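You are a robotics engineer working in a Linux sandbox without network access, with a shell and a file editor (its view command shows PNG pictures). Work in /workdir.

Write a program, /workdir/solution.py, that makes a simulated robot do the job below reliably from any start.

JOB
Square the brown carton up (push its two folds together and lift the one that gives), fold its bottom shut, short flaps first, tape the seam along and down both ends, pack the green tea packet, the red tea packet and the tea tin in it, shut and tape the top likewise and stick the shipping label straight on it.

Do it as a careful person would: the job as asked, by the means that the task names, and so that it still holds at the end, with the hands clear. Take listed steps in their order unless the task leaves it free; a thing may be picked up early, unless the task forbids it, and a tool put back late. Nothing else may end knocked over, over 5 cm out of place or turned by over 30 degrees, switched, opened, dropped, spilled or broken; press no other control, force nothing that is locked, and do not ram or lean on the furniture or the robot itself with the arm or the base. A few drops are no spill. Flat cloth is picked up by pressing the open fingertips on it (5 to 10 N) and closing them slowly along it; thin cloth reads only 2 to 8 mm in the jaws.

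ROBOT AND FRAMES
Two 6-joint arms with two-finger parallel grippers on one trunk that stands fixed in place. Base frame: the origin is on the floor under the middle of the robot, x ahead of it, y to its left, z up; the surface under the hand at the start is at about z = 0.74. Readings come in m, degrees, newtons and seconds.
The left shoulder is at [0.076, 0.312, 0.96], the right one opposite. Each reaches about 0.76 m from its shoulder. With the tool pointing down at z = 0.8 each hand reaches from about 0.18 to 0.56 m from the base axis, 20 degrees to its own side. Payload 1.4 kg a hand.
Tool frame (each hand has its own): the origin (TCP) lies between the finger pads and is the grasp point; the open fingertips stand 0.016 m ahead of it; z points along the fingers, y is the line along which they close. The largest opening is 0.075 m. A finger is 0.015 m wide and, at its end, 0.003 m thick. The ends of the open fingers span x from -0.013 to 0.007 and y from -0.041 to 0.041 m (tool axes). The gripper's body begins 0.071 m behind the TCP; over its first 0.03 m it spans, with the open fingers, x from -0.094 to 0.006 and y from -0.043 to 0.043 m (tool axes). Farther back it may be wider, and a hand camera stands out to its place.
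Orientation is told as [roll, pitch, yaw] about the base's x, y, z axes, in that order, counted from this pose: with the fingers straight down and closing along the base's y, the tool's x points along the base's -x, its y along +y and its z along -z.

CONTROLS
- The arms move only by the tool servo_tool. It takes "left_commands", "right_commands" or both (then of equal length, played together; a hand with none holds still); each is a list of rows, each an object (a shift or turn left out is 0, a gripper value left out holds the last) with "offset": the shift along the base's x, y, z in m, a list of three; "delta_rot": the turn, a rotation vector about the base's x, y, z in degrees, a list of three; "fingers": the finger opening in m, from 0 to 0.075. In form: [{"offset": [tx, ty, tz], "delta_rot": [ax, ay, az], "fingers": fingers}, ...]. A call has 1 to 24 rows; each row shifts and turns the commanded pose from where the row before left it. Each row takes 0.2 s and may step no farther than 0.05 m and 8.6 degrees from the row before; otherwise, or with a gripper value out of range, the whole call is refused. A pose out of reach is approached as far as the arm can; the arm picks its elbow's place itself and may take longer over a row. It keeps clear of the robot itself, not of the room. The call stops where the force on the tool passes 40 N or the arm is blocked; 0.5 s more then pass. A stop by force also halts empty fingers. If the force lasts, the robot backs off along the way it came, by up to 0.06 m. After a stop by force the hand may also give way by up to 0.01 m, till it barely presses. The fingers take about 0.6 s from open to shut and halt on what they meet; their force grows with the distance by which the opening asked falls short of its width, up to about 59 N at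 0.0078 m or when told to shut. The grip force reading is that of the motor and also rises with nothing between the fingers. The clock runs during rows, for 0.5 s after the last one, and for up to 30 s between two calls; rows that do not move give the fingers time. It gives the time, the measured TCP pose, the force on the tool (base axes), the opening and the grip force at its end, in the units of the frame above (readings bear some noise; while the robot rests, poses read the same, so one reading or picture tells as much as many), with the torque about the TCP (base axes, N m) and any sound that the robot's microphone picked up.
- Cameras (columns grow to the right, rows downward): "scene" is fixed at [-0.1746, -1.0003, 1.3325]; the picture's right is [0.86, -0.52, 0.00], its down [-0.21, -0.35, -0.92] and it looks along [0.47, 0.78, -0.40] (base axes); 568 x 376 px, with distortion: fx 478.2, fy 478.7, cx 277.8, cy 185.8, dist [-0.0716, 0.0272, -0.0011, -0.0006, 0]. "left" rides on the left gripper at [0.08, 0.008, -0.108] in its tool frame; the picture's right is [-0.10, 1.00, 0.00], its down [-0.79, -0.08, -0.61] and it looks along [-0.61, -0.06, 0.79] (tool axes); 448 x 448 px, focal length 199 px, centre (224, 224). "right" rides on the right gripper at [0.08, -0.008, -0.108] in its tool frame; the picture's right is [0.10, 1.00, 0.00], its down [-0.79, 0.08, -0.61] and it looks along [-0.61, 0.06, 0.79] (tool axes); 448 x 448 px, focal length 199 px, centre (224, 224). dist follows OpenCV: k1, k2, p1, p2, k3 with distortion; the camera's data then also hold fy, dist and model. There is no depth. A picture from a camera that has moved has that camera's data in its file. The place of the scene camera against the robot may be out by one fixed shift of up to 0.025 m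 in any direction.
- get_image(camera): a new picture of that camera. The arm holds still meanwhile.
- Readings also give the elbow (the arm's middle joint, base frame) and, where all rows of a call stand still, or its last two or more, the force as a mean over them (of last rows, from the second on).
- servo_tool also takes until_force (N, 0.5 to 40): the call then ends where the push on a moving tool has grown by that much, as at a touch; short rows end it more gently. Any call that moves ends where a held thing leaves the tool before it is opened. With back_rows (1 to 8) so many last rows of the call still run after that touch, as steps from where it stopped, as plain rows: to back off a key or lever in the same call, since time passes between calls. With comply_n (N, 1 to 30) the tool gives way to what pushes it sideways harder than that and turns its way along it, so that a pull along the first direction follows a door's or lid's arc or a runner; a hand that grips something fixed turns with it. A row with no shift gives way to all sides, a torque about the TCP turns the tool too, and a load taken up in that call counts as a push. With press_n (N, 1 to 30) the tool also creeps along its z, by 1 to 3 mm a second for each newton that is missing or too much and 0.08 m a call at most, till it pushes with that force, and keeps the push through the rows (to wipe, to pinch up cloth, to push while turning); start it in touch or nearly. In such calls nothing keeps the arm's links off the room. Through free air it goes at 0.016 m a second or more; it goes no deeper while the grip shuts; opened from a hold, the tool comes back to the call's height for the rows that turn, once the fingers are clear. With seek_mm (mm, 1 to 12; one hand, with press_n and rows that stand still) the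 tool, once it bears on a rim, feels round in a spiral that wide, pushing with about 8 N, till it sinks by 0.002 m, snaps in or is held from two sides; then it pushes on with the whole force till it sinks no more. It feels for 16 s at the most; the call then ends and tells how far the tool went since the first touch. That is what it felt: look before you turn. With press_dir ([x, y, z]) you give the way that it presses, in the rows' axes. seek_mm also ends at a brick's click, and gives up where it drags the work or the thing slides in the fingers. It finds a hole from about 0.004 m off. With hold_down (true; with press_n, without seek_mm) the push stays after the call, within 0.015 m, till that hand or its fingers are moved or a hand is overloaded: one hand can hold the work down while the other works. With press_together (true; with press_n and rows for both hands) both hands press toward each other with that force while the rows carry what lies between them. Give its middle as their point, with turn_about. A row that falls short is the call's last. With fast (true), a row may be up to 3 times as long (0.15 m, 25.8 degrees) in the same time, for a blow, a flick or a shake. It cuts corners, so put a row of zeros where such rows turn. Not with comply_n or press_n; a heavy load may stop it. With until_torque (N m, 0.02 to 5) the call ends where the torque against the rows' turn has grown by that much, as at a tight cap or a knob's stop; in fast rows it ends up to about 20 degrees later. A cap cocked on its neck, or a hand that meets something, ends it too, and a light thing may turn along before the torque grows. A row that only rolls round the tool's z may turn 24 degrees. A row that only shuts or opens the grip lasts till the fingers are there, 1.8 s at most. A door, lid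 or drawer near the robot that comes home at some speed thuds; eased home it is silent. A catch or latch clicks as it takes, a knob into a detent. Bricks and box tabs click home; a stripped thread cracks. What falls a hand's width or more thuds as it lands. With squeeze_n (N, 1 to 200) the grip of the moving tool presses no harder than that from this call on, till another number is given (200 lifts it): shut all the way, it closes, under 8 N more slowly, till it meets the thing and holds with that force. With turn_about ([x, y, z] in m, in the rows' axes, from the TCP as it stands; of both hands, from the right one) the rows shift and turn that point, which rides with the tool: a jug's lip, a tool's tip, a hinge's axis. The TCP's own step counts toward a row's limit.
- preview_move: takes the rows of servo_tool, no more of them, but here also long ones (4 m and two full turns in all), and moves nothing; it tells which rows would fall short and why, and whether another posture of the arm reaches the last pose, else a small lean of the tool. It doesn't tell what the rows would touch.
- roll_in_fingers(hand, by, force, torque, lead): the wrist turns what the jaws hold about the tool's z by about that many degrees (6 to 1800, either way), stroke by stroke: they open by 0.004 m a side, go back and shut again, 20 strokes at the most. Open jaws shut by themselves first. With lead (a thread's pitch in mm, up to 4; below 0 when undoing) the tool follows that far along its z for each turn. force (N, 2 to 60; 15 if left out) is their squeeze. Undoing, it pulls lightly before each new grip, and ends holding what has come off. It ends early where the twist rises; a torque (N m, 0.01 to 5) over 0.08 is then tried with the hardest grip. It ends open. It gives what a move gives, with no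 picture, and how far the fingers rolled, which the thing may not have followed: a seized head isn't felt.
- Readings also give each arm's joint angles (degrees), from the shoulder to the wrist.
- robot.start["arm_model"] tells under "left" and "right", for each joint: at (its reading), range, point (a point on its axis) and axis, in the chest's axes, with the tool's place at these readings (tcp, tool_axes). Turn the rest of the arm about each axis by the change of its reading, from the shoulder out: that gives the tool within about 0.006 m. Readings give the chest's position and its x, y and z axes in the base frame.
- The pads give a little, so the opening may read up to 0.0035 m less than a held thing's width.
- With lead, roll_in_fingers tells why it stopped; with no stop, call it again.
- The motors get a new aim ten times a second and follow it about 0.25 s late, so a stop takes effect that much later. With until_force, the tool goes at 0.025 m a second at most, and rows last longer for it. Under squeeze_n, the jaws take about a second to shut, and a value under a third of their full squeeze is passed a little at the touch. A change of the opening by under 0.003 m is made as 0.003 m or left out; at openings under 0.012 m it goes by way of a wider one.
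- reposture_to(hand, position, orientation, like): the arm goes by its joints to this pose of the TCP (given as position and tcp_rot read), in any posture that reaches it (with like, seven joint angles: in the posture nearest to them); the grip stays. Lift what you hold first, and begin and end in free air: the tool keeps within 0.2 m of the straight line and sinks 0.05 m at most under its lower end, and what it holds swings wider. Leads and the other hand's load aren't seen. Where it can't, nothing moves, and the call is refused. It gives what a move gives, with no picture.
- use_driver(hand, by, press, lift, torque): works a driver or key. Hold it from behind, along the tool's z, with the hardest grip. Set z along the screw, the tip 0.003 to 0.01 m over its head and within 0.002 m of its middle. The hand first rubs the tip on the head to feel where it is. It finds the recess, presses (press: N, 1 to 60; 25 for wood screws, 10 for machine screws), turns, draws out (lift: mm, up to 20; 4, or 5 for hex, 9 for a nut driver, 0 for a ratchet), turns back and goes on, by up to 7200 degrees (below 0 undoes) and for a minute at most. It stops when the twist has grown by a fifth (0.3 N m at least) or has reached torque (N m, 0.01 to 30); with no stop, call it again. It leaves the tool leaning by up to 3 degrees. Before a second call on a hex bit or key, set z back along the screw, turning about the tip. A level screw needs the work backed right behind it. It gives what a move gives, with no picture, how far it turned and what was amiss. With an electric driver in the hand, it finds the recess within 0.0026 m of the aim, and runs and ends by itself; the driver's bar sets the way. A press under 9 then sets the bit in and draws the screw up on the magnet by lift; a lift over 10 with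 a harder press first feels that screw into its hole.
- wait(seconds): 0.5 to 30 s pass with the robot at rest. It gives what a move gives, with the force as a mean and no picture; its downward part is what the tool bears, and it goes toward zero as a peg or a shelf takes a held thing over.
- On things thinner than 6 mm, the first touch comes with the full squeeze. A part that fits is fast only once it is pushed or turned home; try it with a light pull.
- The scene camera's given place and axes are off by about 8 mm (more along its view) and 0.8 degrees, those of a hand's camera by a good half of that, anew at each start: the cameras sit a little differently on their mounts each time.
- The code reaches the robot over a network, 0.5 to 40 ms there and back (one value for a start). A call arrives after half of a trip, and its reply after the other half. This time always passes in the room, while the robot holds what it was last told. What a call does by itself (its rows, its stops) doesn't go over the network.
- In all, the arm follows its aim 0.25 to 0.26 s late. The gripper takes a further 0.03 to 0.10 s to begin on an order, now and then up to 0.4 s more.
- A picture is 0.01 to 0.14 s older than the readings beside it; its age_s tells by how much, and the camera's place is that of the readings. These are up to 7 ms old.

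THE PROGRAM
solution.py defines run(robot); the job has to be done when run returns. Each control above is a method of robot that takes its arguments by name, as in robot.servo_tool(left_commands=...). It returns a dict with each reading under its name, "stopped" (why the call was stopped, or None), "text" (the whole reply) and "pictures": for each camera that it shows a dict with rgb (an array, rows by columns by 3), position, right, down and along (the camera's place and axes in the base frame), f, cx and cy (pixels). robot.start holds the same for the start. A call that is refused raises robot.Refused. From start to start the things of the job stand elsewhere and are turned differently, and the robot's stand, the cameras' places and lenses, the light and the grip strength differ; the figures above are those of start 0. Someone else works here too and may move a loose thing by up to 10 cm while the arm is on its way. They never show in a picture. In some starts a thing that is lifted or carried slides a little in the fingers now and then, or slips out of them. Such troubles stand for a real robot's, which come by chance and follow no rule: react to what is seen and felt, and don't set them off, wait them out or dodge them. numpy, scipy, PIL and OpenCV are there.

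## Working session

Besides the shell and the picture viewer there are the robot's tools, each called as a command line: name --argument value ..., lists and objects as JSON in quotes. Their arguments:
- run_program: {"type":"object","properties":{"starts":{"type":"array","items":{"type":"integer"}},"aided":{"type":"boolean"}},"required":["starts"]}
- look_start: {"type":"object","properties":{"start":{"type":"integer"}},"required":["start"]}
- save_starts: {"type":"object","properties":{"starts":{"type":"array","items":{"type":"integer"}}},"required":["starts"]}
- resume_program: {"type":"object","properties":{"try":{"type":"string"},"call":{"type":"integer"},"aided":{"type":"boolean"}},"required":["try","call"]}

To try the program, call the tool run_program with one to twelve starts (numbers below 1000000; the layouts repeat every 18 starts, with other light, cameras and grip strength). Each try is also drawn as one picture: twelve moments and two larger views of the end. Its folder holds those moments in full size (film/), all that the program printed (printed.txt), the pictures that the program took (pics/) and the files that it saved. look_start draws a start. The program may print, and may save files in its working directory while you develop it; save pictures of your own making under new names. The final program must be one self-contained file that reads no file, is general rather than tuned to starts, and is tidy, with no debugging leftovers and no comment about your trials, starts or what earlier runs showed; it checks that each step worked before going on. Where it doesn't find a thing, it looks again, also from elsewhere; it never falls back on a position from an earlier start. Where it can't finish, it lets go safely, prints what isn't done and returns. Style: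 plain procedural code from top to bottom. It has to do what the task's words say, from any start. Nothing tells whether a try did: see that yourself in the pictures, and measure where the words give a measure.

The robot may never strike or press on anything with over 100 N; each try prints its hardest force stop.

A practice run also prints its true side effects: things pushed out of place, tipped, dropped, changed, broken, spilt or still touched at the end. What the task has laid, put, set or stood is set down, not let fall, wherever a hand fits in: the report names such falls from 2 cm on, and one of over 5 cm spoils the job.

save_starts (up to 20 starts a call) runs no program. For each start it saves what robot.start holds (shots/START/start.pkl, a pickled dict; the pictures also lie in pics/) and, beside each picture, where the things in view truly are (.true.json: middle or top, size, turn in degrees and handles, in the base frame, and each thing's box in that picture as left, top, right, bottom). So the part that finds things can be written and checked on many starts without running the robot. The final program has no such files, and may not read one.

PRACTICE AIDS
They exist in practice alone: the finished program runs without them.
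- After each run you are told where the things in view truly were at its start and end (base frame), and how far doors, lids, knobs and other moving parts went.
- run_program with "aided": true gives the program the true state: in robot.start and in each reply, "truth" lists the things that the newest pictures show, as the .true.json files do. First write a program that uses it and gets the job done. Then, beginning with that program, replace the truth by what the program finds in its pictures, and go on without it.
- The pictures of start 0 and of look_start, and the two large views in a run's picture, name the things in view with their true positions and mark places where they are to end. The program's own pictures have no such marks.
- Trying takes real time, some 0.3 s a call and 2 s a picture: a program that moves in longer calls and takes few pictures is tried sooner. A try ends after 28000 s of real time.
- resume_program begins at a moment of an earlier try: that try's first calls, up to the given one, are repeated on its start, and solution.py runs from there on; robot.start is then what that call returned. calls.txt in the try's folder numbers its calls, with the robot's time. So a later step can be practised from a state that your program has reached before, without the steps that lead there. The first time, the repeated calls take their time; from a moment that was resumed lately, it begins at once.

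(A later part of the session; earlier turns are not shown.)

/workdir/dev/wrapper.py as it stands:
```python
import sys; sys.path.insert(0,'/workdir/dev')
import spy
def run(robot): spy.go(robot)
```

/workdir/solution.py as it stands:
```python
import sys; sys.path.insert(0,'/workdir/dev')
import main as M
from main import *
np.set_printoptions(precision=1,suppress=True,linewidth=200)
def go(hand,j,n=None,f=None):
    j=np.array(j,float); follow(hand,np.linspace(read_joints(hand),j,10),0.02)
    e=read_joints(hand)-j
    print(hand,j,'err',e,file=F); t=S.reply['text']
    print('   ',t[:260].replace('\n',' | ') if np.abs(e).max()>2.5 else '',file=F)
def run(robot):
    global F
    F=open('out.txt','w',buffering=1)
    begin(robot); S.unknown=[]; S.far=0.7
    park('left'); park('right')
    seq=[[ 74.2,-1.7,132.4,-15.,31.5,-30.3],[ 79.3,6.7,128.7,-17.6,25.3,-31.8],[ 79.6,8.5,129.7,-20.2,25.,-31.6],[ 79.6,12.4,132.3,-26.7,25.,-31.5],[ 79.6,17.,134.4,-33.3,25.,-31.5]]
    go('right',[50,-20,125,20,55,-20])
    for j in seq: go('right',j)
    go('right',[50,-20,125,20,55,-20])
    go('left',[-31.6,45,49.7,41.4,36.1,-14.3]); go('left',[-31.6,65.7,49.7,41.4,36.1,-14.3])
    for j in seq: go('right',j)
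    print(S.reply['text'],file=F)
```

```bash
cd /workdir && cat runs/059_start1/out.txt | cut -c1-600 | head -80; ls runs | tail -5; wc -l src/*.py
```

```text
right [ 50. -20. 125.  20.  55. -20.] err [-0.  -0.  -0.3  0.9  0.2  0.1]
    
right [ 74.2  -1.7 132.4 -15.   31.5 -30.3] err [ 0.2  0.   0.2  0.7 -0.1  0.4]
    
right [ 79.3   6.7 128.7 -17.6  25.3 -31.8] err [ 0.  -0.2  0.6  0.1  0.4 -0. ]
    
right [ 79.6   8.5 129.7 -20.2  25.  -31.6] err [ 0.  -0.2  0.2 -0.1 -0.1 -0.4]
    
right [ 79.6  12.4 132.3 -26.7  25.  -31.5] err [ 0.2 -0.1 -0.   1.  -0.3 -0.2]
    
right [ 79.6  17.  134.4 -33.3  25.  -31.5] err [ 0.1 -0.4 -0.1  1.6 -0.5 -0.2]
    
right [ 50. -20. 125.  20.  55. -20.] err [ 0.1  0.3 -0.  -0.5 -0.   0.3]
    
left [-31.6  45.   49.7  41.4  36.1 -14.3] err [ 0.1 -0.6  0.4 -0.2  0.2 -0.2]
    
left [-31.6  65.7  49.7  41.4  36.1 -14.3] err [-0.1 -0.  -1.   0.3  0.  -0.6]
    
right [ 74.2  -1.7 132.4 -15.   31.5 -30.3] err [-0.2 -0.1 -0.3  1.   0.2  0. ]
    
right [ 79.3   6.7 128.7 -17.6  25.3 -31.8] err [ 0.1 -0.2 -0.5  1.4  0.4  0.5]
    
right [ 79.6   8.5 129.7 -20.2  25.  -31.6] err [ 0.1 -0.4 -0.3  1.7 -0.2  0.5]
    
right [ 79.6  12.4 132.3 -26.7  25.  -31.5] err [ 0.  -0.5 -0.   1.5 -0.2  0.5]
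    
right [ 79.6  17.  134.4 -33.3  25.  -31.5] err [ 0.2  0.  -0.4  1.6 -0.4  0.7]
    
t: 31.7
left_position: [0.4415, -0.1015, 0.8544]
left_tcp_rot: [-56.6, -11.5, -22.8]
left_contact_force: [-2.8, 1.7, 0.6]
left_wrist_torque: [0.05, -0.04, 0.05]
left_finger_gap: 0.0198
left_gripper_force: 0.0
left_joint angles: [31.7, 65.8, 0.0, 48.7, 41.6, 36.1, 15.0]
left_elbow: [0.282, 0.1628, 1.068]
right_position: [0.2811, 0.0232, 0.9343]
right_tcp_rot: [-76.2, -31.4, 94.3]
right_contact_force: [0.0, -0.3, 1.9]
right_wrist_torque: [-0.05, 0.05, 0.04]
right_finger_gap: 0.0195
right_gripper_force: 0.0
right_joint angles: [79.8, 16.9, 0.0, 134.0, -31.8, 155.3, -30.9]
right_elbow: [0.0771, -0.2051, 1.2129]
right joints allow a turn about the tool's z of: [50.0, -80.0]
chest position: [0.0001, 0.0002, 0.9602]
chest axes: [[1.0, 0.0, 0.0], [0.0, 1.0, 0.0], [0.0, 0.0, 1.0]]
055_start0
056_start1
057_start1
058_start1
059_start1
  213 src/1_base.py
  111 src/2_things.py
  310 src/3_vision.py
  342 src/4_motion.py
  193 src/5_survey.py
  188 src/6_square.py
  171 src/7_fold.py
  199 src/8a_tape.py
  162 src/8b_pack.py
   41 src/9_run.py
 1930 total
```

```bash
cd /workdir && cat src/4_motion.py
```

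```text
# ---------------------------------------------------------------- moving

def send(paths, openings, options):
    """Makes one call out of the first rows of joint angles. Gives how many of them it got through."""
    paths = {hand: np.vstack([S.sent[hand], path[:24]]) for hand, path in paths.items()}
    parts, commands = 1, {}
    for hand, path in paths.items():
        _, tcp, axes = arm(hand, path, NOMINAL)
        length = np.maximum(np.linalg.norm(np.diff(tcp, axis=0), axis=1) / 0.045, np.linalg.norm(turn_between(axes[:-1], axes[1:]), axis=1) / 8)
        parts = np.maximum(parts, np.ceil(length).astype(int))
    times = np.concatenate([k + np.linspace(0, 1, count + 1)[1:] for k, count in enumerate(parts)])[:24]
    for hand, path in paths.items():
        rows = np.array([np.interp(np.r_[0, times], np.arange(len(path)), column) for column in path.T]).T
        _, tcp, axes = arm(hand, rows, NOMINAL)
        commands[hand + "_commands"] = [{"offset": shift.tolist(), "delta_rot": twist.tolist()}
                                        for shift, twist in zip(np.diff(tcp, axis=0), turn_between(axes[:-1], axes[1:]))]
        for row, time in zip(commands[hand + "_commands"], times):
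            opening = openings[hand][int(np.ceil(time)) - 1]
            if opening is not None:
                row["fingers"] = S.opening[hand] = float(opening)
        S.sent[hand] = rows[-1]
    S.reply = S.robot.servo_tool(**commands, **options)
    S.heard += str(S.reply.get("heard") or "")
    if S.reply["stopped"]:
        S.sent.update({hand: read_joints(hand) for hand in paths})
        row = re.search(r"row (\d+)", S.reply["stopped"])
        times = np.r_[0, times][:int(row[1]) if row else 1]
    return int(times[-1])


def play(paths, openings, **options):
    """Sends the arms along rows of joint angles. Gives why they were stopped, or None."""
    rows = {hand: [] for hand in paths}
    for hand, path in paths.items():
        for joints in path:
            S.trend[hand] = np.clip(S.trend[hand] + (joints - S.joints[hand]) / 0.8, -1, 1)
            S.joints[hand] = joints
            rows[hand].append(joints + FRICTION_LAG * S.trend[hand])
    done, stopped = 0, None
    while done < len(path) and not stopped:
        done += send({hand: rows[hand][done:] for hand in paths}, {hand: openings[hand][done:] for hand in paths}, options)
        stopped = S.reply["stopped"]
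        check_grips()
        if stopped and "held thing" in stopped:
            stopped = None  # the fingers only came off the carton
    if stopped:
        for hand in paths:
            resume_from_reading(hand)
    return stopped


def check_grips():
    """Notes where the carried things are now. One that has slipped out lies below that place."""
    for hand, name in list(S.carried.items()):
        S.things[name] = state_of(*where(hand))
        if S.reply[hand + "_finger_gap"] < GRIPPED[name] - 0.01:
            S.things[name][2:5] = GUN_HEIGHT if name == "tape gun" else BOARD_TOP, 0, 0
            forget_load(hand)
            raise Trouble(f"the {name} slipped out of the fingers")


def forget_load(hand):
    S.carried.pop(hand, None)
    S.load[hand] = np.zeros((0, 4))


def resume_from_reading(hand):
    S.sent[hand] = S.joints[hand] = read_joints(hand)
    S.bias[hand], S.trend[hand], S.aim[hand] = np.zeros(6), np.zeros(6), Aim(*where(hand))


def loaded(hand, joints, forces):
    """The joint angles to ask for so that the working point bears with these forces."""
    points = tool_at(hand, joints[:, None] + 0.01 * np.eye(7, 6))[0]
    torques = np.einsum("njk,nk->nj", (points[:, :6] - points[:, 6:]) / np.radians(0.01), forces)
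    return joints + np.degrees(torques / STIFFNESS)


def move(*moments, step=0.025, stoppable=False, **options):
    """Leads the hands in straight lines through the aims of the moments.

    A moment is a dict with an aim for each moving hand and, where that changes, the carton's state."""
    legs = {hand: [S.aim[hand]] + [moment[hand] for moment in moments] for hand in SIDES if hand in moments[0]}
    counts = 1
    for leg in legs.values():
        counts = np.maximum(counts, [int(max(np.linalg.norm(b.point - a.point) / step, np.linalg.norm(b.force - a.force) / 3,
                                             np.linalg.norm(turn_between(a.axes, b.axes)) / min(7, 400 * step)) + 0.99)
                                     for a, b in zip(leg, leg[1:])])
    rows, openings = {}, {}
    for hand, leg in legs.items():
        points, axes, forces, openings[hand] = [], [], [], []
        for a, b, count in zip(leg, leg[1:], counts):
            share = np.linspace(0, 1, count + 1)[1:, None]
            points.append(a.point + share * (b.point - a.point))
            axes.append(turn(share * turn_between(a.axes, b.axes)) @ a.axes)
            forces.append(a.force + share * (b.force - a.force))
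            openings[hand] += [b.opening] * count
        joints, spare = joints_for(hand, np.vstack(points), np.vstack(axes))
        if spare.min() < -2:
            raise Trouble(f"the {hand} hand cannot reach")
        rows[hand] = np.clip(loaded(hand, joints, np.vstack(forces)) + S.bias[hand], LOWEST - 5 * np.eye(6)[2], HIGHEST)
    S.aim.update({hand: leg[-1]._replace(opening=None) for hand, leg in legs.items()})
    S.push.update({hand: leg[-1].force for hand, leg in legs.items()})
    stopped = play(rows, openings, **options)
    if "carton" in moments[-1]:
        S.things["carton"] = moments[-1]["carton"].copy()
    if stopped and not stoppable:
        raise Trouble(f"the arm was stopped: {stopped}")
    return stopped


def use(hand, point=FINGERTIP, frame=EYE):
    """Makes another point and other axes of the tool the ones that aims refer to."""
    old_point, old_frame = S.tool[hand]
    axes = S.aim[hand].axes @ old_frame.T
    S.aim[hand] = S.aim[hand]._replace(point=S.aim[hand].point + axes @ (point - old_point), axes=axes @ frame)
    S.tool[hand] = point, frame


def shifted(hand, shift, force=0 * Z, opening=None):
    return Aim(S.aim[hand].point + shift, S.aim[hand].axes, force, opening)


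def withdraw(hands, length):
    """Draws hands back along their fingers, and toward the robot where they would not reach."""
    moment = {}
    for hand in hands:
        point, axes = S.aim[hand][:2]
        ends = point - length * axes @ S.tool[hand][1][2] + np.linspace(0, 0.6, 7)[:, None] * length * unit((FEET[hand] - point) * [1, 1, 0])
        moment[hand] = Aim(ends[np.argmax(np.minimum(joints_for(hand, ends, np.array([axes] * 7))[1], 3))], axes)
    move(moment)


def trim(hands, gain=0.8, bearing=None):
    """Corrects for how far the hands are off their aims, but not in a direction where they bear."""
    for hand in hands:
        point, axes = S.aim[hand][:2]
        if bearing is not None:
            point = point + bearing * ((where(hand)[0] - point) @ bearing)
        S.bias[hand] = np.clip(S.bias[hand] + gain * (joints_for(hand, point, axes)[0] - read_joints(hand)), -6, 6)


def lag(hand):
    return np.linalg.norm(where(hand)[0] - S.aim[hand].point)


def settle(*hands):
    """Brings hands that are in free air onto their aims."""
    for _ in range(3):
        if max(map(lag, hands)) < 0.0015:
            break
        trim(hands)
        move({hand: S.aim[hand] for hand in hands})


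def creep(hand, aim, stride=0.02):
    """Leads a hand straight to its aim in short strides, and gives up where something is in the way."""
    start, way = S.aim[hand], aim.point - S.aim[hand].point
    count = int(np.linalg.norm(way) / stride) + 1
    for share in np.arange(1, count + 1) / count:
        axes = turn(share * turn_between(start.axes, aim.axes)) @ start.axes
        move({hand: Aim(start.point + share * way, axes, aim.force * (share == 1))}, step=0.01)
        if (S.aim[hand].point - where(hand)[0]) @ unit(way) > 0.012:
            raise Trouble(f"something is in the {hand} hand's way")
        trim([hand], 0.7, unit(way))


def grip(hand, opening, **options):
    """Opens or shuts the fingers and gives the gap that they reach."""
    play({hand: [S.joints[hand]] * 4}, {hand: [opening] * 4}, **options)
    return S.reply[hand + "_finger_gap"]


def wait(seconds):
    parts = int(np.ceil(seconds / 30))
    for _ in range(parts):
        S.reply = S.robot.wait(seconds=seconds / parts)


def room(without=()):
    """What the arms keep clear of: the table, what stands behind the work, and the things."""
    lean = turn(20 * Y)
    back = Solid(np.array([S.far, 0, TABLE]) + 0.5 * lean[:, 0], lean, (0.5, 2, 2))
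    return [box((0, -2, 0), (2, 2, TABLE)), back] + S.unknown + ROBOT_BODY[1:] + all_solids(list(without) + list(S.carried.values()))


def freedom(hand, joints, solids, opening=None):
    """How far an arm at these joint angles is from the solids and from the other arm."""
    balls = arm_balls(hand, joints, opening)
    plinth = clearance(balls[..., :-11, :], ROBOT_BODY[:1]).min(-1)
    return np.minimum(np.minimum(clearance(balls, solids).min(-1), plinth), ball_gap(balls, arm_balls(OTHER[hand], read_joints(OTHER[hand]))))


def route(hand, goal, opening):
    """A short smooth way in joint angles that keeps clear of everything, or None."""
    start, solids, random = read_joints(hand), room(), np.random.default_rng(0)
    opening = max(opening or 0, S.opening[hand])
    share = np.linspace(0, 1, 33)[:, None]
    blend = np.hstack([(1 - share) ** 3, 3 * share * (1 - share) ** 2, 3 * share ** 2 * (1 - share), share ** 3])
    ends = freedom(hand, np.array([start, goal]), solids, opening) - 0.004
    needed = np.minimum(0.03, np.minimum(ends[0] + 0.2 * share[:, 0] ** 1.5, ends[1] + 0.2 * (1 - share[:, 0]) ** 1.5))
    controls = np.linspace(start, goal, 4)[None]
    for attempt in range(30):
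        ways = blend @ controls
        lack = np.maximum(needed - freedom(hand, ways, solids, opening), 0).sum(1)
        lack += np.maximum(np.maximum(LOWEST - ways, ways - HIGHEST).max((1, 2)) - 2, 0) / 100
        best = np.argmin(lack * 1e4 + np.linalg.norm(np.diff(ways, axis=1), axis=2).sum(1))
        if lack[best] == 0:
            return ways[best]
        controls = controls[best] + random.normal(size=(24, 4, 6)) * [[0], [1], [1], [0]] * random.uniform(0, 25, (24, 1, 1))
        controls[0] = np.linalg.lstsq(blend, ways[best], rcond=None)[0]
    return None


def travel(moment):
    """Takes the hands through free air to their aims, one after the other."""
    aims = {hand: moment[hand] for hand in SIDES if hand in moment}
    waiting = dict(aims)
    for k, hand in enumerate(list(aims) * 3):
        if hand not in waiting:
            continue
        other, (goal, spare) = OTHER[hand], joints_for(hand, *aims[hand][:2])
        if spare < -2:
            raise Trouble(f"the {hand} hand cannot reach")
        taken = ball_gap(arm_balls(hand, goal, aims[hand].opening), arm_balls(other, read_joints(other))) < 0.002
        way = None if taken else route(hand, goal, aims[hand].opening)
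        if way is not None:
            follow(hand, way, waiting.pop(hand).opening)
        elif (k > 0 or other not in aims) and not S.push[other].any():
            park(other)
            waiting |= {other: aims[other]} if other in aims else {}
    if waiting:
        raise Trouble("no free way for the arm")


def follow(hand, way, opening=None):
    speed = 5 if hand in S.carried else 7
    length = np.r_[0, np.cumsum(np.abs(np.diff(way, axis=0)).max(1) + 1e-6)]
    marks = length[-1] * (1 - np.cos(np.linspace(0, np.pi, int(1.3 * length[-1] / speed) + 3)[1:])) / 2
    rows = np.array([np.interp(marks, length, column) for column in way.T]).T
    S.bias[hand], S.aim[hand] = np.zeros(6), Aim(*tool_at(hand, way[-1]))
    stopped = play({hand: rows}, {hand: [opening] * len(rows)})
    if stopped:
        raise Trouble(f"the arm was stopped: {stopped}")


def park(hand):
    """Draws an arm back to its own side."""
    way = route(hand, np.array([SIDES[hand] * 15, -25, 105, 60, 90, 0]), None)
    if way is None:
        raise Trouble("no free way for the arm")
    follow(hand, way)


def adapt(moments, leeway, tools=None, without=()):
    """Turns the hands about their fingertips as little as reach and room ask for, through all moments.

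    `leeway` gives for each hand the turns (in its axes) that cost 1 each. Gives the cost and the tools."""
    tools = {hand: S.tool[hand] if hand in S.carried else (FINGERTIP, EYE) for hand in leeway} | (tools or {})
    solids = room(["carton", *without]) + ROBOT_BODY[:1]
    cartons = [solids_of("carton", moment.get("carton")) for moment in moments]
    columns = np.cumsum([0] + [len(turns) for turns in leeway.values()])

    def tool_for(hand, shares):
        twist = np.broadcast_to(EYE, (len(shares), 3, 3))
        for share, vector in zip(shares.T, leeway[hand]):
            twist = turn(-share[:, None] * vector) @ twist
        return FINGERTIP + twist @ (tools[hand][0] - FINGERTIP), twist @ tools[hand][1]

    def cost(trials):
        total, balls = (trials ** 2).sum(1), {}
        for hand, first, last in zip(leeway, columns, columns[1:]):
            point, frame = tool_for(hand, trials[:, first:last])
            opening = S.opening[hand]
            for k, moment in enumerate(moments):
                if hand in moment:
                    opening = opening if moment[hand].opening is None else moment[hand].opening
                    axes = moment[hand].axes @ np.swapaxes(frame, 1, 2)
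                    joints, spare = solve(hand, moment[hand].point - apply(axes, point), axes)
                    balls[hand, k] = arm_balls(hand, joints, opening)
                    gap = clearance(balls[hand, k][:, TIP_BALLS:len(hand_balls(0))], cartons[k] + solids).min(1)
                    gap = np.minimum(gap, clearance(balls[hand, k][:, -11:], cartons[k] + solids[:-1]).min(1) - 0.01)
                    gap = np.minimum(gap, clearance(balls[hand, k][:, 2:TIP_BALLS], solids[1:]).min(1) + 0.006)
                    if (OTHER[hand], k) in balls:
                        gap = np.minimum(gap, ball_gap(balls[hand, k], balls[OTHER[hand], k]) + 0.002)
                    total += (np.maximum(8 - spare, 0) / 2) ** 2 + (np.maximum(0.008 - gap, 0) / 0.003) ** 2
        return total

    random, best = np.random.default_rng(0), np.zeros((1, columns[-1]))
    for scale in (1, 1, 0.7, 0.5, 0.35, 0.25, 0.15, 0.1):
        if not columns[-1] or cost(best[:1])[0] < 0.3:
            break
        spread = scale * random.normal(size=(120, columns[-1])) * (random.random((120, columns[-1])) < 0.7)
        trials = np.vstack([best, best[random.integers(len(best), size=120)] + spread])
        best = trials[np.argsort(cost(trials))[:5]]
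    return cost(best[:1])[0], {hand: tuple(part[0] for part in tool_for(hand, best[:1, first:last]))
                               for hand, first, last in zip(leeway, columns, columns[1:])}


def turn_hands(moments, leeway, tools=None, without=()):
    for hand, tool in adapt(moments, leeway, tools, without)[1].items():
        use(hand, *tool)


def viewpoint(hand, target, distance, near=None):
    """Joint angles near the given ones from which a hand's camera sees the target from above."""
    random, near = np.random.default_rng(0), read_joints(hand) if near is None else near
    tilt, toward, roll, stretch = random.uniform([0, -180, -180, 0.75], [65, 180, 180, 1.25], (12000, 4)).T
    axes = pointing(tilt, toward, roll) @ turn(7 * Y)
    joints, spare = solve(hand, target - apply(axes, S.mount[hand][0] + (distance * stretch)[:, None] * unit(Z - 0.12 * X)), axes)
    cost = (((joints - near) / [30, 40, 40, 40, 40, 50]) ** 2).sum(1) + (tilt / 40) ** 4 + ((stretch - 1) / 0.15) ** 2 + 1000 * (spare < 5)
    best = np.argsort(cost)[:150]
    cost = cost[best] + 1000 * np.maximum(0.04 - freedom(hand, joints[best], room()), 0)
    return joints[best[cost.argmin()]]


def glance(hand, target, distance, near=None):
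    """Takes a hand's camera to where it sees the target, and a picture."""
    travel({hand: Aim(*tool_at(hand, viewpoint(hand, target, distance, near)))})
    wait(0.5)
    return snap(hand)


def back_off():
    """Takes the hands out of touch: first against the way they pushed, then up."""
    for step in ("sideways", "up"):
        paths = {}
        for hand in SIDES:
            resume_from_reading(hand)
            if step == "sideways":
                ways = [-0.015 * unit(S.push[hand] * [1, 1, 0] + 1e-6 * Z)]
            else:
                ways = [0.05 * unit(Z * rise - reading(hand)[1][:, 2]) for rise in (0.2, 1, 5)]
            if freedom(hand, S.joints[hand], room()) < 0.03 and (step == "up" or S.push[hand][:2].any()):
                joints, spare = joints_for(hand, S.aim[hand].point + ways, np.array([S.aim[hand].axes] * len(ways)))
                best = np.argmax(freedom(hand, joints, room()) + np.minimum(spare, 0))
                paths[hand] = np.linspace(S.joints[hand], np.clip(joints[best], LOWEST, HIGHEST), 6)[1:]
        if paths:
            play(paths, {hand: [None] * 5 for hand in paths})
    for hand in SIDES:
        resume_from_reading(hand)
        S.push[hand] = 0 * Z
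```

```bash
cd /workdir && cp dev/wrapper.py solution.py && cat src/1_base.py src/8a_tape.py
```

```text
"""Sets a flat carton up, tapes its bottom, packs the tea, tapes its top and labels it.

Lengths are in m, angles in degrees, forces in N, places in the base frame. The things are
found by fitting their edges to the pictures, and the same fit calibrates the arms and the
cameras. The carton's own axes are `along` (its length, to the left), `across` (its width,
away from the robot) and up.
"""
import re
from collections import namedtuple
from functools import lru_cache
from types import SimpleNamespace

import cv2
import numpy as np
from scipy.spatial.transform import Rotation

X, Y, Z = EYE = np.eye(3)
TABLE = 0.74
SIDES = {"left": 1, "right": -1}
OTHER = {"left": "right", "right": "left"}
OPEN = 0.075

S = SimpleNamespace()  # all that is known of the robot and the room

Solid = namedtuple("Solid", "centre axes half colour round", defaults=(None, False))
Aim = namedtuple("Aim", "point axes force opening", defaults=(0 * Z, None))


class Trouble(Exception):
    """A step did not work."""


# ---------------------------------------------------------------- geometry

def unit(vector):
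    return vector / np.linalg.norm(vector, axis=-1, keepdims=True)


def turn(vector):
    """The matrices of rotation vectors."""
    vector = np.radians(vector)
    angle = np.linalg.norm(vector, axis=-1)[..., None, None] / np.pi
    skew = np.cross(EYE, vector[..., None, :])
    return EYE + np.sinc(angle) * skew + np.sinc(angle / 2) ** 2 / 2 * skew @ skew


def turn_between(start, end):
    """The rotation vectors that take one set of axes to another."""
    return Rotation.from_matrix(end @ np.swapaxes(start, -1, -2)).as_rotvec(degrees=True)


def apply(axes, vector):
    return (axes @ np.asarray(vector)[..., None])[..., 0]


def swing(first, second, angle):
    """The direction that lies `angle` from `first`, toward `second`."""
    return np.cos(np.radians(angle)) * first + np.sin(np.radians(angle)) * second


def heading(vector):
    return np.degrees(np.arctan2(vector[..., 1], vector[..., 0]))


def wrap(angle, period=360):
    return (angle + period / 2) % period - period / 2


def pointing(tilt, toward, roll):
    """Tool axes whose fingers lean from straight down toward a heading."""
    return turn(np.multiply.outer(toward, Z)) @ turn(np.multiply.outer(180 - tilt, Y)) @ turn(np.multiply.outer(roll, Z))


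def leaning(along, sideways, ahead, twist):
    """Tool axes that point down and close along a direction, then lean toward it, lean ahead and twist."""
    return turn((heading(along) - 90 + twist) * Z) @ turn((180 - ahead) * Y) @ turn(-sideways * X)


def box(low, high, colour=None):
    low, high = np.array(low, float), np.array(high, float)
    return Solid((low + high) / 2, EYE, tuple((high - low) / 2), colour)


def corners(solids):
    signs = np.array([(x, y, z) for x in (-1, 1) for y in (-1, 1) for z in (-1, 1)])
    return np.vstack([s.centre + (signs * s.half) @ s.axes.T for s in solids])


def clearance(balls, solids):
    """How far each ball (x, y, z, radius) is from the nearest solid."""
    least = np.full(balls.shape[:-1], 1.0)
    for s in solids:
        beyond = np.abs((balls[..., :3] - s.centre) @ s.axes) - s.half
        if s.round:
            beyond[..., 0] = np.linalg.norm(beyond[..., :2] + s.half[0], axis=-1) - s.half[0]
            beyond[..., 1] = -1
        least = np.minimum(least, np.linalg.norm(np.maximum(beyond, 0), axis=-1) + np.minimum(beyond.max(-1), 0))
    return least - balls[..., 3]


def ball_gap(first, second):
    apart = np.linalg.norm(first[..., :, None, :3] - second[..., None, :, :3], axis=-1)
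    return (apart - first[..., :, None, 3] - second[..., None, :, 3]).min((-1, -2))


# ---------------------------------------------------------------- the arms

FEET = {"left": np.array([0.06, 0.3, 0.96]), "right": np.array([0.06, -0.3, 0.96])}
SHOULDER, UPPER_ARM, FOREARM, WRIST, HAND, CRANK, ELBOW_BEND = 0.02, 0.264, 0.2523, 0.074, 0.1663, 0.044, 13.77
LOWEST = np.array([-148, -88, 25, -88, 2, -118])
HIGHEST = np.array([173, 118, 175, 88, 178, 118])
STIFFNESS = np.array([300, 330, 200, 20, 13, 9])  # N m per radian
FRICTION_LAG = np.array([0.05, 0.15, 0.15, 0.6, 0.7, 0.7])
FINGERTIP = np.array([-0.002, 0, 0.016])

# The calibration holds for each arm the errors of its joints (6), of its foot's place (3) and
# lean (2) and of its camera's place (3) and turn (3); then those of the scene camera (3 + 3).
SLOTS = {"left": slice(0, 17), "right": slice(17, 34), "scene": slice(34, 40)}
ARM_DOUBT = [1, 1.2, 1.2, 2.5, 2.5, 2.5] + [0.004] * 3 + [0.4] * 2 + [0.006] * 3 + [0.3] * 3
CALIBRATION_DOUBT = np.array(ARM_DOUBT * 2 + [0.012] * 3 + [0.6] * 3)
NOMINAL = np.zeros(17)


def arm(hand, joints, errors=None):
    """The shoulder, elbow, forearm end and wrist, the TCP and the tool axes at joint readings."""
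    errors = S.calibration[SLOTS[hand]] if errors is None else errors
    yaw, lift, elbow, pitch, side, roll = np.moveaxis(joints + errors[:6], -1, 0)[..., None]
    lean = turn([errors[9], errors[10], 0])
    out, left, up = swing(X, Y, yaw) @ lean.T, swing(Y, -X, yaw) @ lean.T, lean[:, 2]
    pitch = lift + elbow + pitch
    points = [FEET[hand] + errors[6:9] + SHOULDER * out]
    for length, angle in ((UPPER_ARM, lift), (FOREARM, lift + elbow - ELBOW_BEND), (WRIST, pitch)):
        points.append(points[-1] + length * swing(up, out, angle))
    x, y, z = swing(out, -up, pitch), swing(swing(up, out, pitch), left, side), swing(-left, swing(up, out, pitch), side)
    x, y = swing(x, y, roll), swing(y, -x, roll)
    return points, points[-1] + HAND * z + CRANK * x, np.stack([x, y, z], -1)


def solve(hand, tcp, axes, errors=None):
    """The joint readings for tool poses, and the degrees left to the nearest joint limit."""
    errors = S.calibration[SLOTS[hand]] if errors is None else errors
    lean = turn([errors[9], errors[10], 0])
    x, z = axes[..., 0] @ lean, axes[..., 2] @ lean
    wrist = (tcp - FEET[hand] - errors[6:9]) @ lean - HAND * z - CRANK * x
    yaw = heading(wrist)
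    out, left = swing(X, Y, yaw[..., None]), swing(Y, -X, yaw[..., None])
    pitch = np.arctan2((z * out).sum(-1), z[..., 2]) % (2 * np.pi)
    reach = (wrist * out).sum(-1) - SHOULDER - WRIST * np.sin(pitch)
    rise = wrist[..., 2] - WRIST * np.cos(pitch)
    stretch = (reach ** 2 + rise ** 2 - UPPER_ARM ** 2 - FOREARM ** 2) / (2 * UPPER_ARM * FOREARM)
    bend = np.arccos(np.clip(stretch, -1, 1))
    lift = np.degrees(np.arctan2(reach, rise) - np.arctan2(FOREARM * np.sin(bend), UPPER_ARM + FOREARM * np.cos(bend)))
    elbow, pitch = np.degrees(bend) + ELBOW_BEND, np.degrees(pitch)
    unrolled = swing(out, -Z, pitch[..., None])
    roll = np.degrees(np.arctan2((np.cross(unrolled, x) * z).sum(-1), (unrolled * x).sum(-1)))
    side = np.degrees(np.arccos(np.clip(-(z * left).sum(-1), -1, 1)))
    joints = np.stack([yaw, lift, elbow, pitch - lift - elbow, side, roll], -1) - errors[:6]
    spare = np.minimum(joints - LOWEST, HIGHEST - joints).min(-1) - 100 * np.maximum(stretch - 1, 0)
    return joints, spare


def tool_at(hand, joints):
    """The working point and axes: those of the fingertips, or of what the hand carries."""
    _, tcp, axes = arm(hand, joints)
    point, frame = S.tool[hand]
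    return tcp + axes @ point, axes @ frame


def joints_for(hand, points, axes):
    point, frame = S.tool[hand]
    return solve(hand, points - axes @ frame.T @ point, axes @ frame.T)


def reading(hand):
    axes = Rotation.from_euler("xyz", S.reply[hand + "_tcp_rot"], degrees=True).as_matrix() * [-1, 1, -1]
    return np.array(S.reply[hand + "_position"]), axes


def read_joints(hand):
    return solve(hand, *reading(hand), NOMINAL)[0]


def where(hand):
    return tool_at(hand, read_joints(hand))


TIP_BALLS = 6  # the first balls of a hand are the ends of its fingers


def hand_balls(opening):
    finger = [(-0.002, 0.002, 0.010, 0.006), (-0.006, 0.003, -0.003, 0.010), (-0.013, 0.005, -0.022, 0.014),
              (-0.004, 0.009, -0.052, 0.015), (-0.035, 0.009, -0.055, 0.015)]
    balls = [(x, side * (opening / 2 + y), z, radius) for x, y, z, radius in finger for side in (-1, 1)]
    balls += [(x, y, -0.087, 0.02) for x in (-0.075, -0.044, -0.013) for y in (-0.025, 0.025)]
    balls += [(-0.044, 0, z, 0.035) for z in (-0.12, -0.155, -0.19)]
    balls += [(x, 0, -0.115, radius) for x, radius in ((0.015, 0.012), (0.05, 0.012), (0.086, 0.019))]
    return np.array(balls)


def arm_balls(hand, joints, opening=None):
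    """Balls that cover the hand, the arm and what the hand carries."""
    points, tcp, axes = arm(hand, joints)
    local = np.vstack([hand_balls(S.opening[hand] if opening is None else opening), S.load[hand]])
    centres = [tcp[..., None, :] + local[:, :3] @ np.swapaxes(axes, -1, -2)]
    radii = list(local[:, 3])
    for start, end, count, radius in zip(points, points[1:], (4, 5, 2), (0.045, 0.042, 0.04)):
        share = np.linspace(0, 1, count + 1)[1:, None]
        centres.append(start[..., None, :] + share * (end - start)[..., None, :])
        radii += [radius] * count
    centres = np.concatenate(centres, -2)
    return np.concatenate([centres, np.broadcast_to(radii, centres.shape[:-1])[..., None]], -1)


# ---------------------------------------------------------------- taking and setting down

def gripping(tip, axes):
    """The tool of a hand whose fingertips and axes are these, in the axes of the thing it holds."""
    return FINGERTIP - axes.T @ tip, axes.T


def over(state, rise=0, opening=None, press=0):
    return Aim(state[:3] + rise * Z, axes_of(state), -press * Z, opening)


def hold(hand, name, squeeze, sag=0):
    """Shuts the fingers on a thing, whose axes are the hand's working axes."""
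    grip(hand, 0, squeeze_n=squeeze)
    if abs(grip(hand, 0) - GRIPPED[name]) > 0.005:
        grip(hand, GRIPPED[name] + 0.022, squeeze_n=200)
        raise Trouble(f"the fingers missed the {name}")
    point, frame = S.tool[hand]
    rims = outline(SHAPES[name])[0][::5]
    rims[:, 2] -= sag * (rims[:, 0] - rims[:, 0].min())
    S.carried[hand], S.load[hand] = name, np.c_[point + rims @ frame.T, np.full(len(rims), 0.004)]
    S.opening[hand] = GRIPPED[name]


def let_go(hand, opening):
    S.things[S.carried[hand]] = np.r_[S.aim[hand].point, 0, 0, heading(S.aim[hand].axes[:, 0])]
    forget_load(hand)
    grip(hand, opening, squeeze_n=200)


def take(hand, name, tool, leeway, squeeze, yaw=0, goals=()):
    """Grips a thing from above, so that it can be set down at the goals.

    With a yaw it takes a thing that looks the same when turned by that much."""
    def plan():
        state, opening = S.things[name] + yaw * np.eye(6)[YAW], min(GRIPPED[name] + 0.035, 0.07)
        return ([{hand: over(state, rise, opening)} for rise in (0.1, 0.04, 0)]
                + [{hand: over(goal, rise)} for goal in goals for rise in (0.07, 0)])

    _, near, down, *_ = approach(plan, {hand: leeway}, name, {hand: tool})
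    move(near)
    settle(hand)
    creep(hand, down[hand])
    hold(hand, name, squeeze)


# ---------------------------------------------------------------- taping

HANDLE = np.array([-0.185, 0.036, -0.0205])
TO_SHIFT = gripping(HANDLE, pointing(25, 0, 0))
TO_TAPE = gripping(HANDLE, pointing(22, 0, 180))
TAPING_YAW = 122


def gun_change(angle, pull):
    """The change of the tape gun's state when it is turned about its middle and pulled toward the arm."""
    state = S.things["tape gun"]
    middle = axes_of(state) @ [-0.12, 0.048, 0]
    return np.r_[middle - turn(angle * Z) @ middle + pull * unit((FEET["right"] - state[:3] - middle) * [1, 1, 0]), 0, 0, angle]


def shift_gun(change):
    take("right", "tape gun", TO_SHIFT, [8 * Y], 200, goals=[S.things["tape gun"] + change])
    start = S.things["tape gun"].copy()
    move(*[dict(right=over(start + share * change, 0.012)) for share in (0, 0.25, 0.5, 0.75, 1)], step=0.008)
    move(dict(right=over(start + change, press=2)), step=0.005)
    S.gun_shift += change
    let_go("right", 0.056)
    move(dict(right=shifted("right", 0.07 * Z)))


def fetch_gun():
    """Takes the tape gun. Where the wrist can't turn far enough for that, it shifts the gun first."""
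    def cost(angle, pull):
        moments = [dict(right=over(S.things["tape gun"] + gun_change(angle, pull), rise, 0.056)) for rise in (0, 0.1)]
        return adapt(moments, {"right": []}, {"right": TO_TAPE}, ["tape gun"])[0] + angle / 20 + 30 * pull

    for _ in range(3):
        look("tape gun")
        best = min(((angle, pull) for angle in range(0, 75, 5) for pull in (0, 0.03, 0.06, 0.09)), key=lambda choice: cost(*choice))
        if cost(0, 0) < cost(*best) + 6:
            take("right", "tape gun", TO_TAPE, [2 * Y], 200)
            S.gun_place = S.things["tape gun"].copy()
            move(dict(right=shifted("right", 0.1 * Z)), step=0.012)
            return
        shift_gun(gun_change(*best))
    raise Trouble("the tape gun can't be taken")


def return_gun():
    if "right" in S.carried:
        _, near, down = approach(lambda: [dict(right=over(S.gun_place, rise)) for rise in (0.1, 0.03, 0)], {"right": []}, "gun board")
        move(near, step=0.012)
        settle("right")
        creep("right", down["right"]._replace(force=-3 * Z), 0.016)
        let_go("right", 0.056)
        move(dict(right=shifted("right", 0.1 * Z)))
    look("tape gun")


def lay_gun_as_it_was():
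    if S.gun_shift.any():
        shift_gun(-S.gun_shift)
        look("tape gun")


def rolling(place, height, tilt, push=0, press=0):
    """The gun's roller is in the seam's plane, so far along and above the carton's middle."""
    centre, along, across = carton_axes()
    axes = np.array([swing(-along, -Z, tilt), swing(Z, -along, tilt), -across]).T
    return Aim(centre + place * along + height * Z, axes, push * along - press * Z)


def straddling(rise, press=0):
    """Each finger of the open left hand holds a long flap down."""
    centre, along, _ = carton_axes()
    return Aim(centre + 0.065 * along + (0.054 + rise) * Z, pointing(45, heading(-along), 0), -press * Z, OPEN)


def pinning(rise, press=0):
    """The shut left fingertips hold the carton down beside the tape's way."""
    centre, along, across = carton_axes()
    return Aim(centre + 0.06 * along + 0.056 * across + (0.054 + rise) * Z, pointing(52, heading(along) + 131, -70), -press * Z, 0)


# The roller's way: place, height, the gun's tilt, the push along the carton and the push down.
UP_THE_END = [(-0.12, 0, 85, 2), (-0.12, 0, 85, 5), (-0.12, 0.02, 85, 7), (-0.12, 0.04, 85, 5), (-0.12, 0.054, 82, 2)]
FIRST_HALF = [(-0.118, 0.064, 85), (-0.105, 0.064, 82, 0, 3), (-0.08, 0.064, 75, 0, 7), (-0.05, 0.064, 75, 0, 7), (-0.02, 0.064, 75, 0, 7)]
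SECOND_HALF = [(0.01, 0.064, 65, 0, 7), (0.04, 0.064, 55, 0, 7), (0.07, 0.064, 45, 0, 7), (0.095, 0.064, 40, 0, 7),
               (0.106, 0.064, 37, 0, 3), (0.116, 0.06, 35)]
DOWN_THE_END = [(0.118, 0.048, 35, -2), (0.118, 0.036, 35, -5), (0.118, 0.022, 35, -5), (0.118, 0.008, 35, -5), (0.118, -0.004, 35, -5)]
CUTTING = [(0.118, -0.004, tilt, -4) for tilt in (43, 51, 57)]
AWAY = [(0.14, 0.015, 55), (0.18, 0.025, 55), (0.19, 0.11, 55)]


def roll_tape(way, bearing):
    for stage in way:
        move(dict(right=rolling(*stage)), step=0.007)
        trim(["right"], 0.7, bearing)


def tape_seam():
    """Holds the long flaps down and runs the tape up one end, along the seam and down the other end."""
    def first_plan():
        shut = with_flaps(upper_flaps(), 90)
        return ([dict(right=rolling(-0.2, 0.12, 60), left=straddling(0.1))]
                + [dict(right=rolling(*stage), left=straddling(0), carton=shut) for stage in (UP_THE_END[0], FIRST_HALF[-1])])

    if S.attempt:
        look("carton", flaps=upper_flaps()[:2])
    if "right" not in S.carried:
        bring([S.spot[0], min(S.spot[1], -0.16)], TAPING_YAW)
        fetch_gun()
    approach(first_plan, {"right": [], "left": [5 * X, 12 * Y, 8 * Z]})
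    along = carton_axes()[1]
    move(dict(left=straddling(0.05)))
    settle("left")
    for rise, press in ((0.02, 4), (0, 8), (0, 11)):
        move(dict(left=straddling(rise, press)), step=0.01)
        trim(["left"], 0.7, Z)
    S.things["carton"][upper_flaps()] = 90

    move(dict(right=rolling(-0.2, 0.05, 80)), dict(right=rolling(-0.15, 0, 85)), step=0.015)
    settle("right")
    S.heard = ""
    roll_tape(UP_THE_END, along)
    roll_tape(FIRST_HALF, Z)
    if "rip" not in S.heard:
        raise Trouble("the tape did not take")

    move(dict(left=straddling(0.02)), dict(left=shifted("left", 0.02 * along + 0.06 * Z, opening=0)), step=0.012)
    turn_hands([dict(left=pinning(0.05))] + [dict(left=pinning(0), right=rolling(*stage)) for stage in SECOND_HALF[::2] + CUTTING],
               {"left": ANY_WAY, "right": []})
    travel(dict(left=pinning(0.05)))
    move(dict(left=pinning(0.02)))
    settle("left")
    move(dict(left=pinning(0, 12)), step=0.01)
    roll_tape(SECOND_HALF, Z)
    roll_tape(DOWN_THE_END, along)
    S.heard = ""
    for stage in CUTTING:
        if "snap" not in S.heard:
            roll_tape([stage], along)
    move(*[dict(right=rolling(*stage)) for stage in AWAY[:2]], step=0.008)
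    if "snap" not in S.heard:
        raise Trouble("the tape was not cut")
    move(dict(left=pinning(0.03)), step=0.012)
    withdraw(["left"], 0.06)
    park("left")
    move(dict(right=rolling(*AWAY[-1])))


def check_seam():
    look("carton", flaps=upper_flaps()[:2])
    if S.things["carton"][upper_flaps()[:2]].min() < 75:
        raise Trouble("the tape does not hold the flaps")
    S.things["carton"][upper_flaps()] = 90
```

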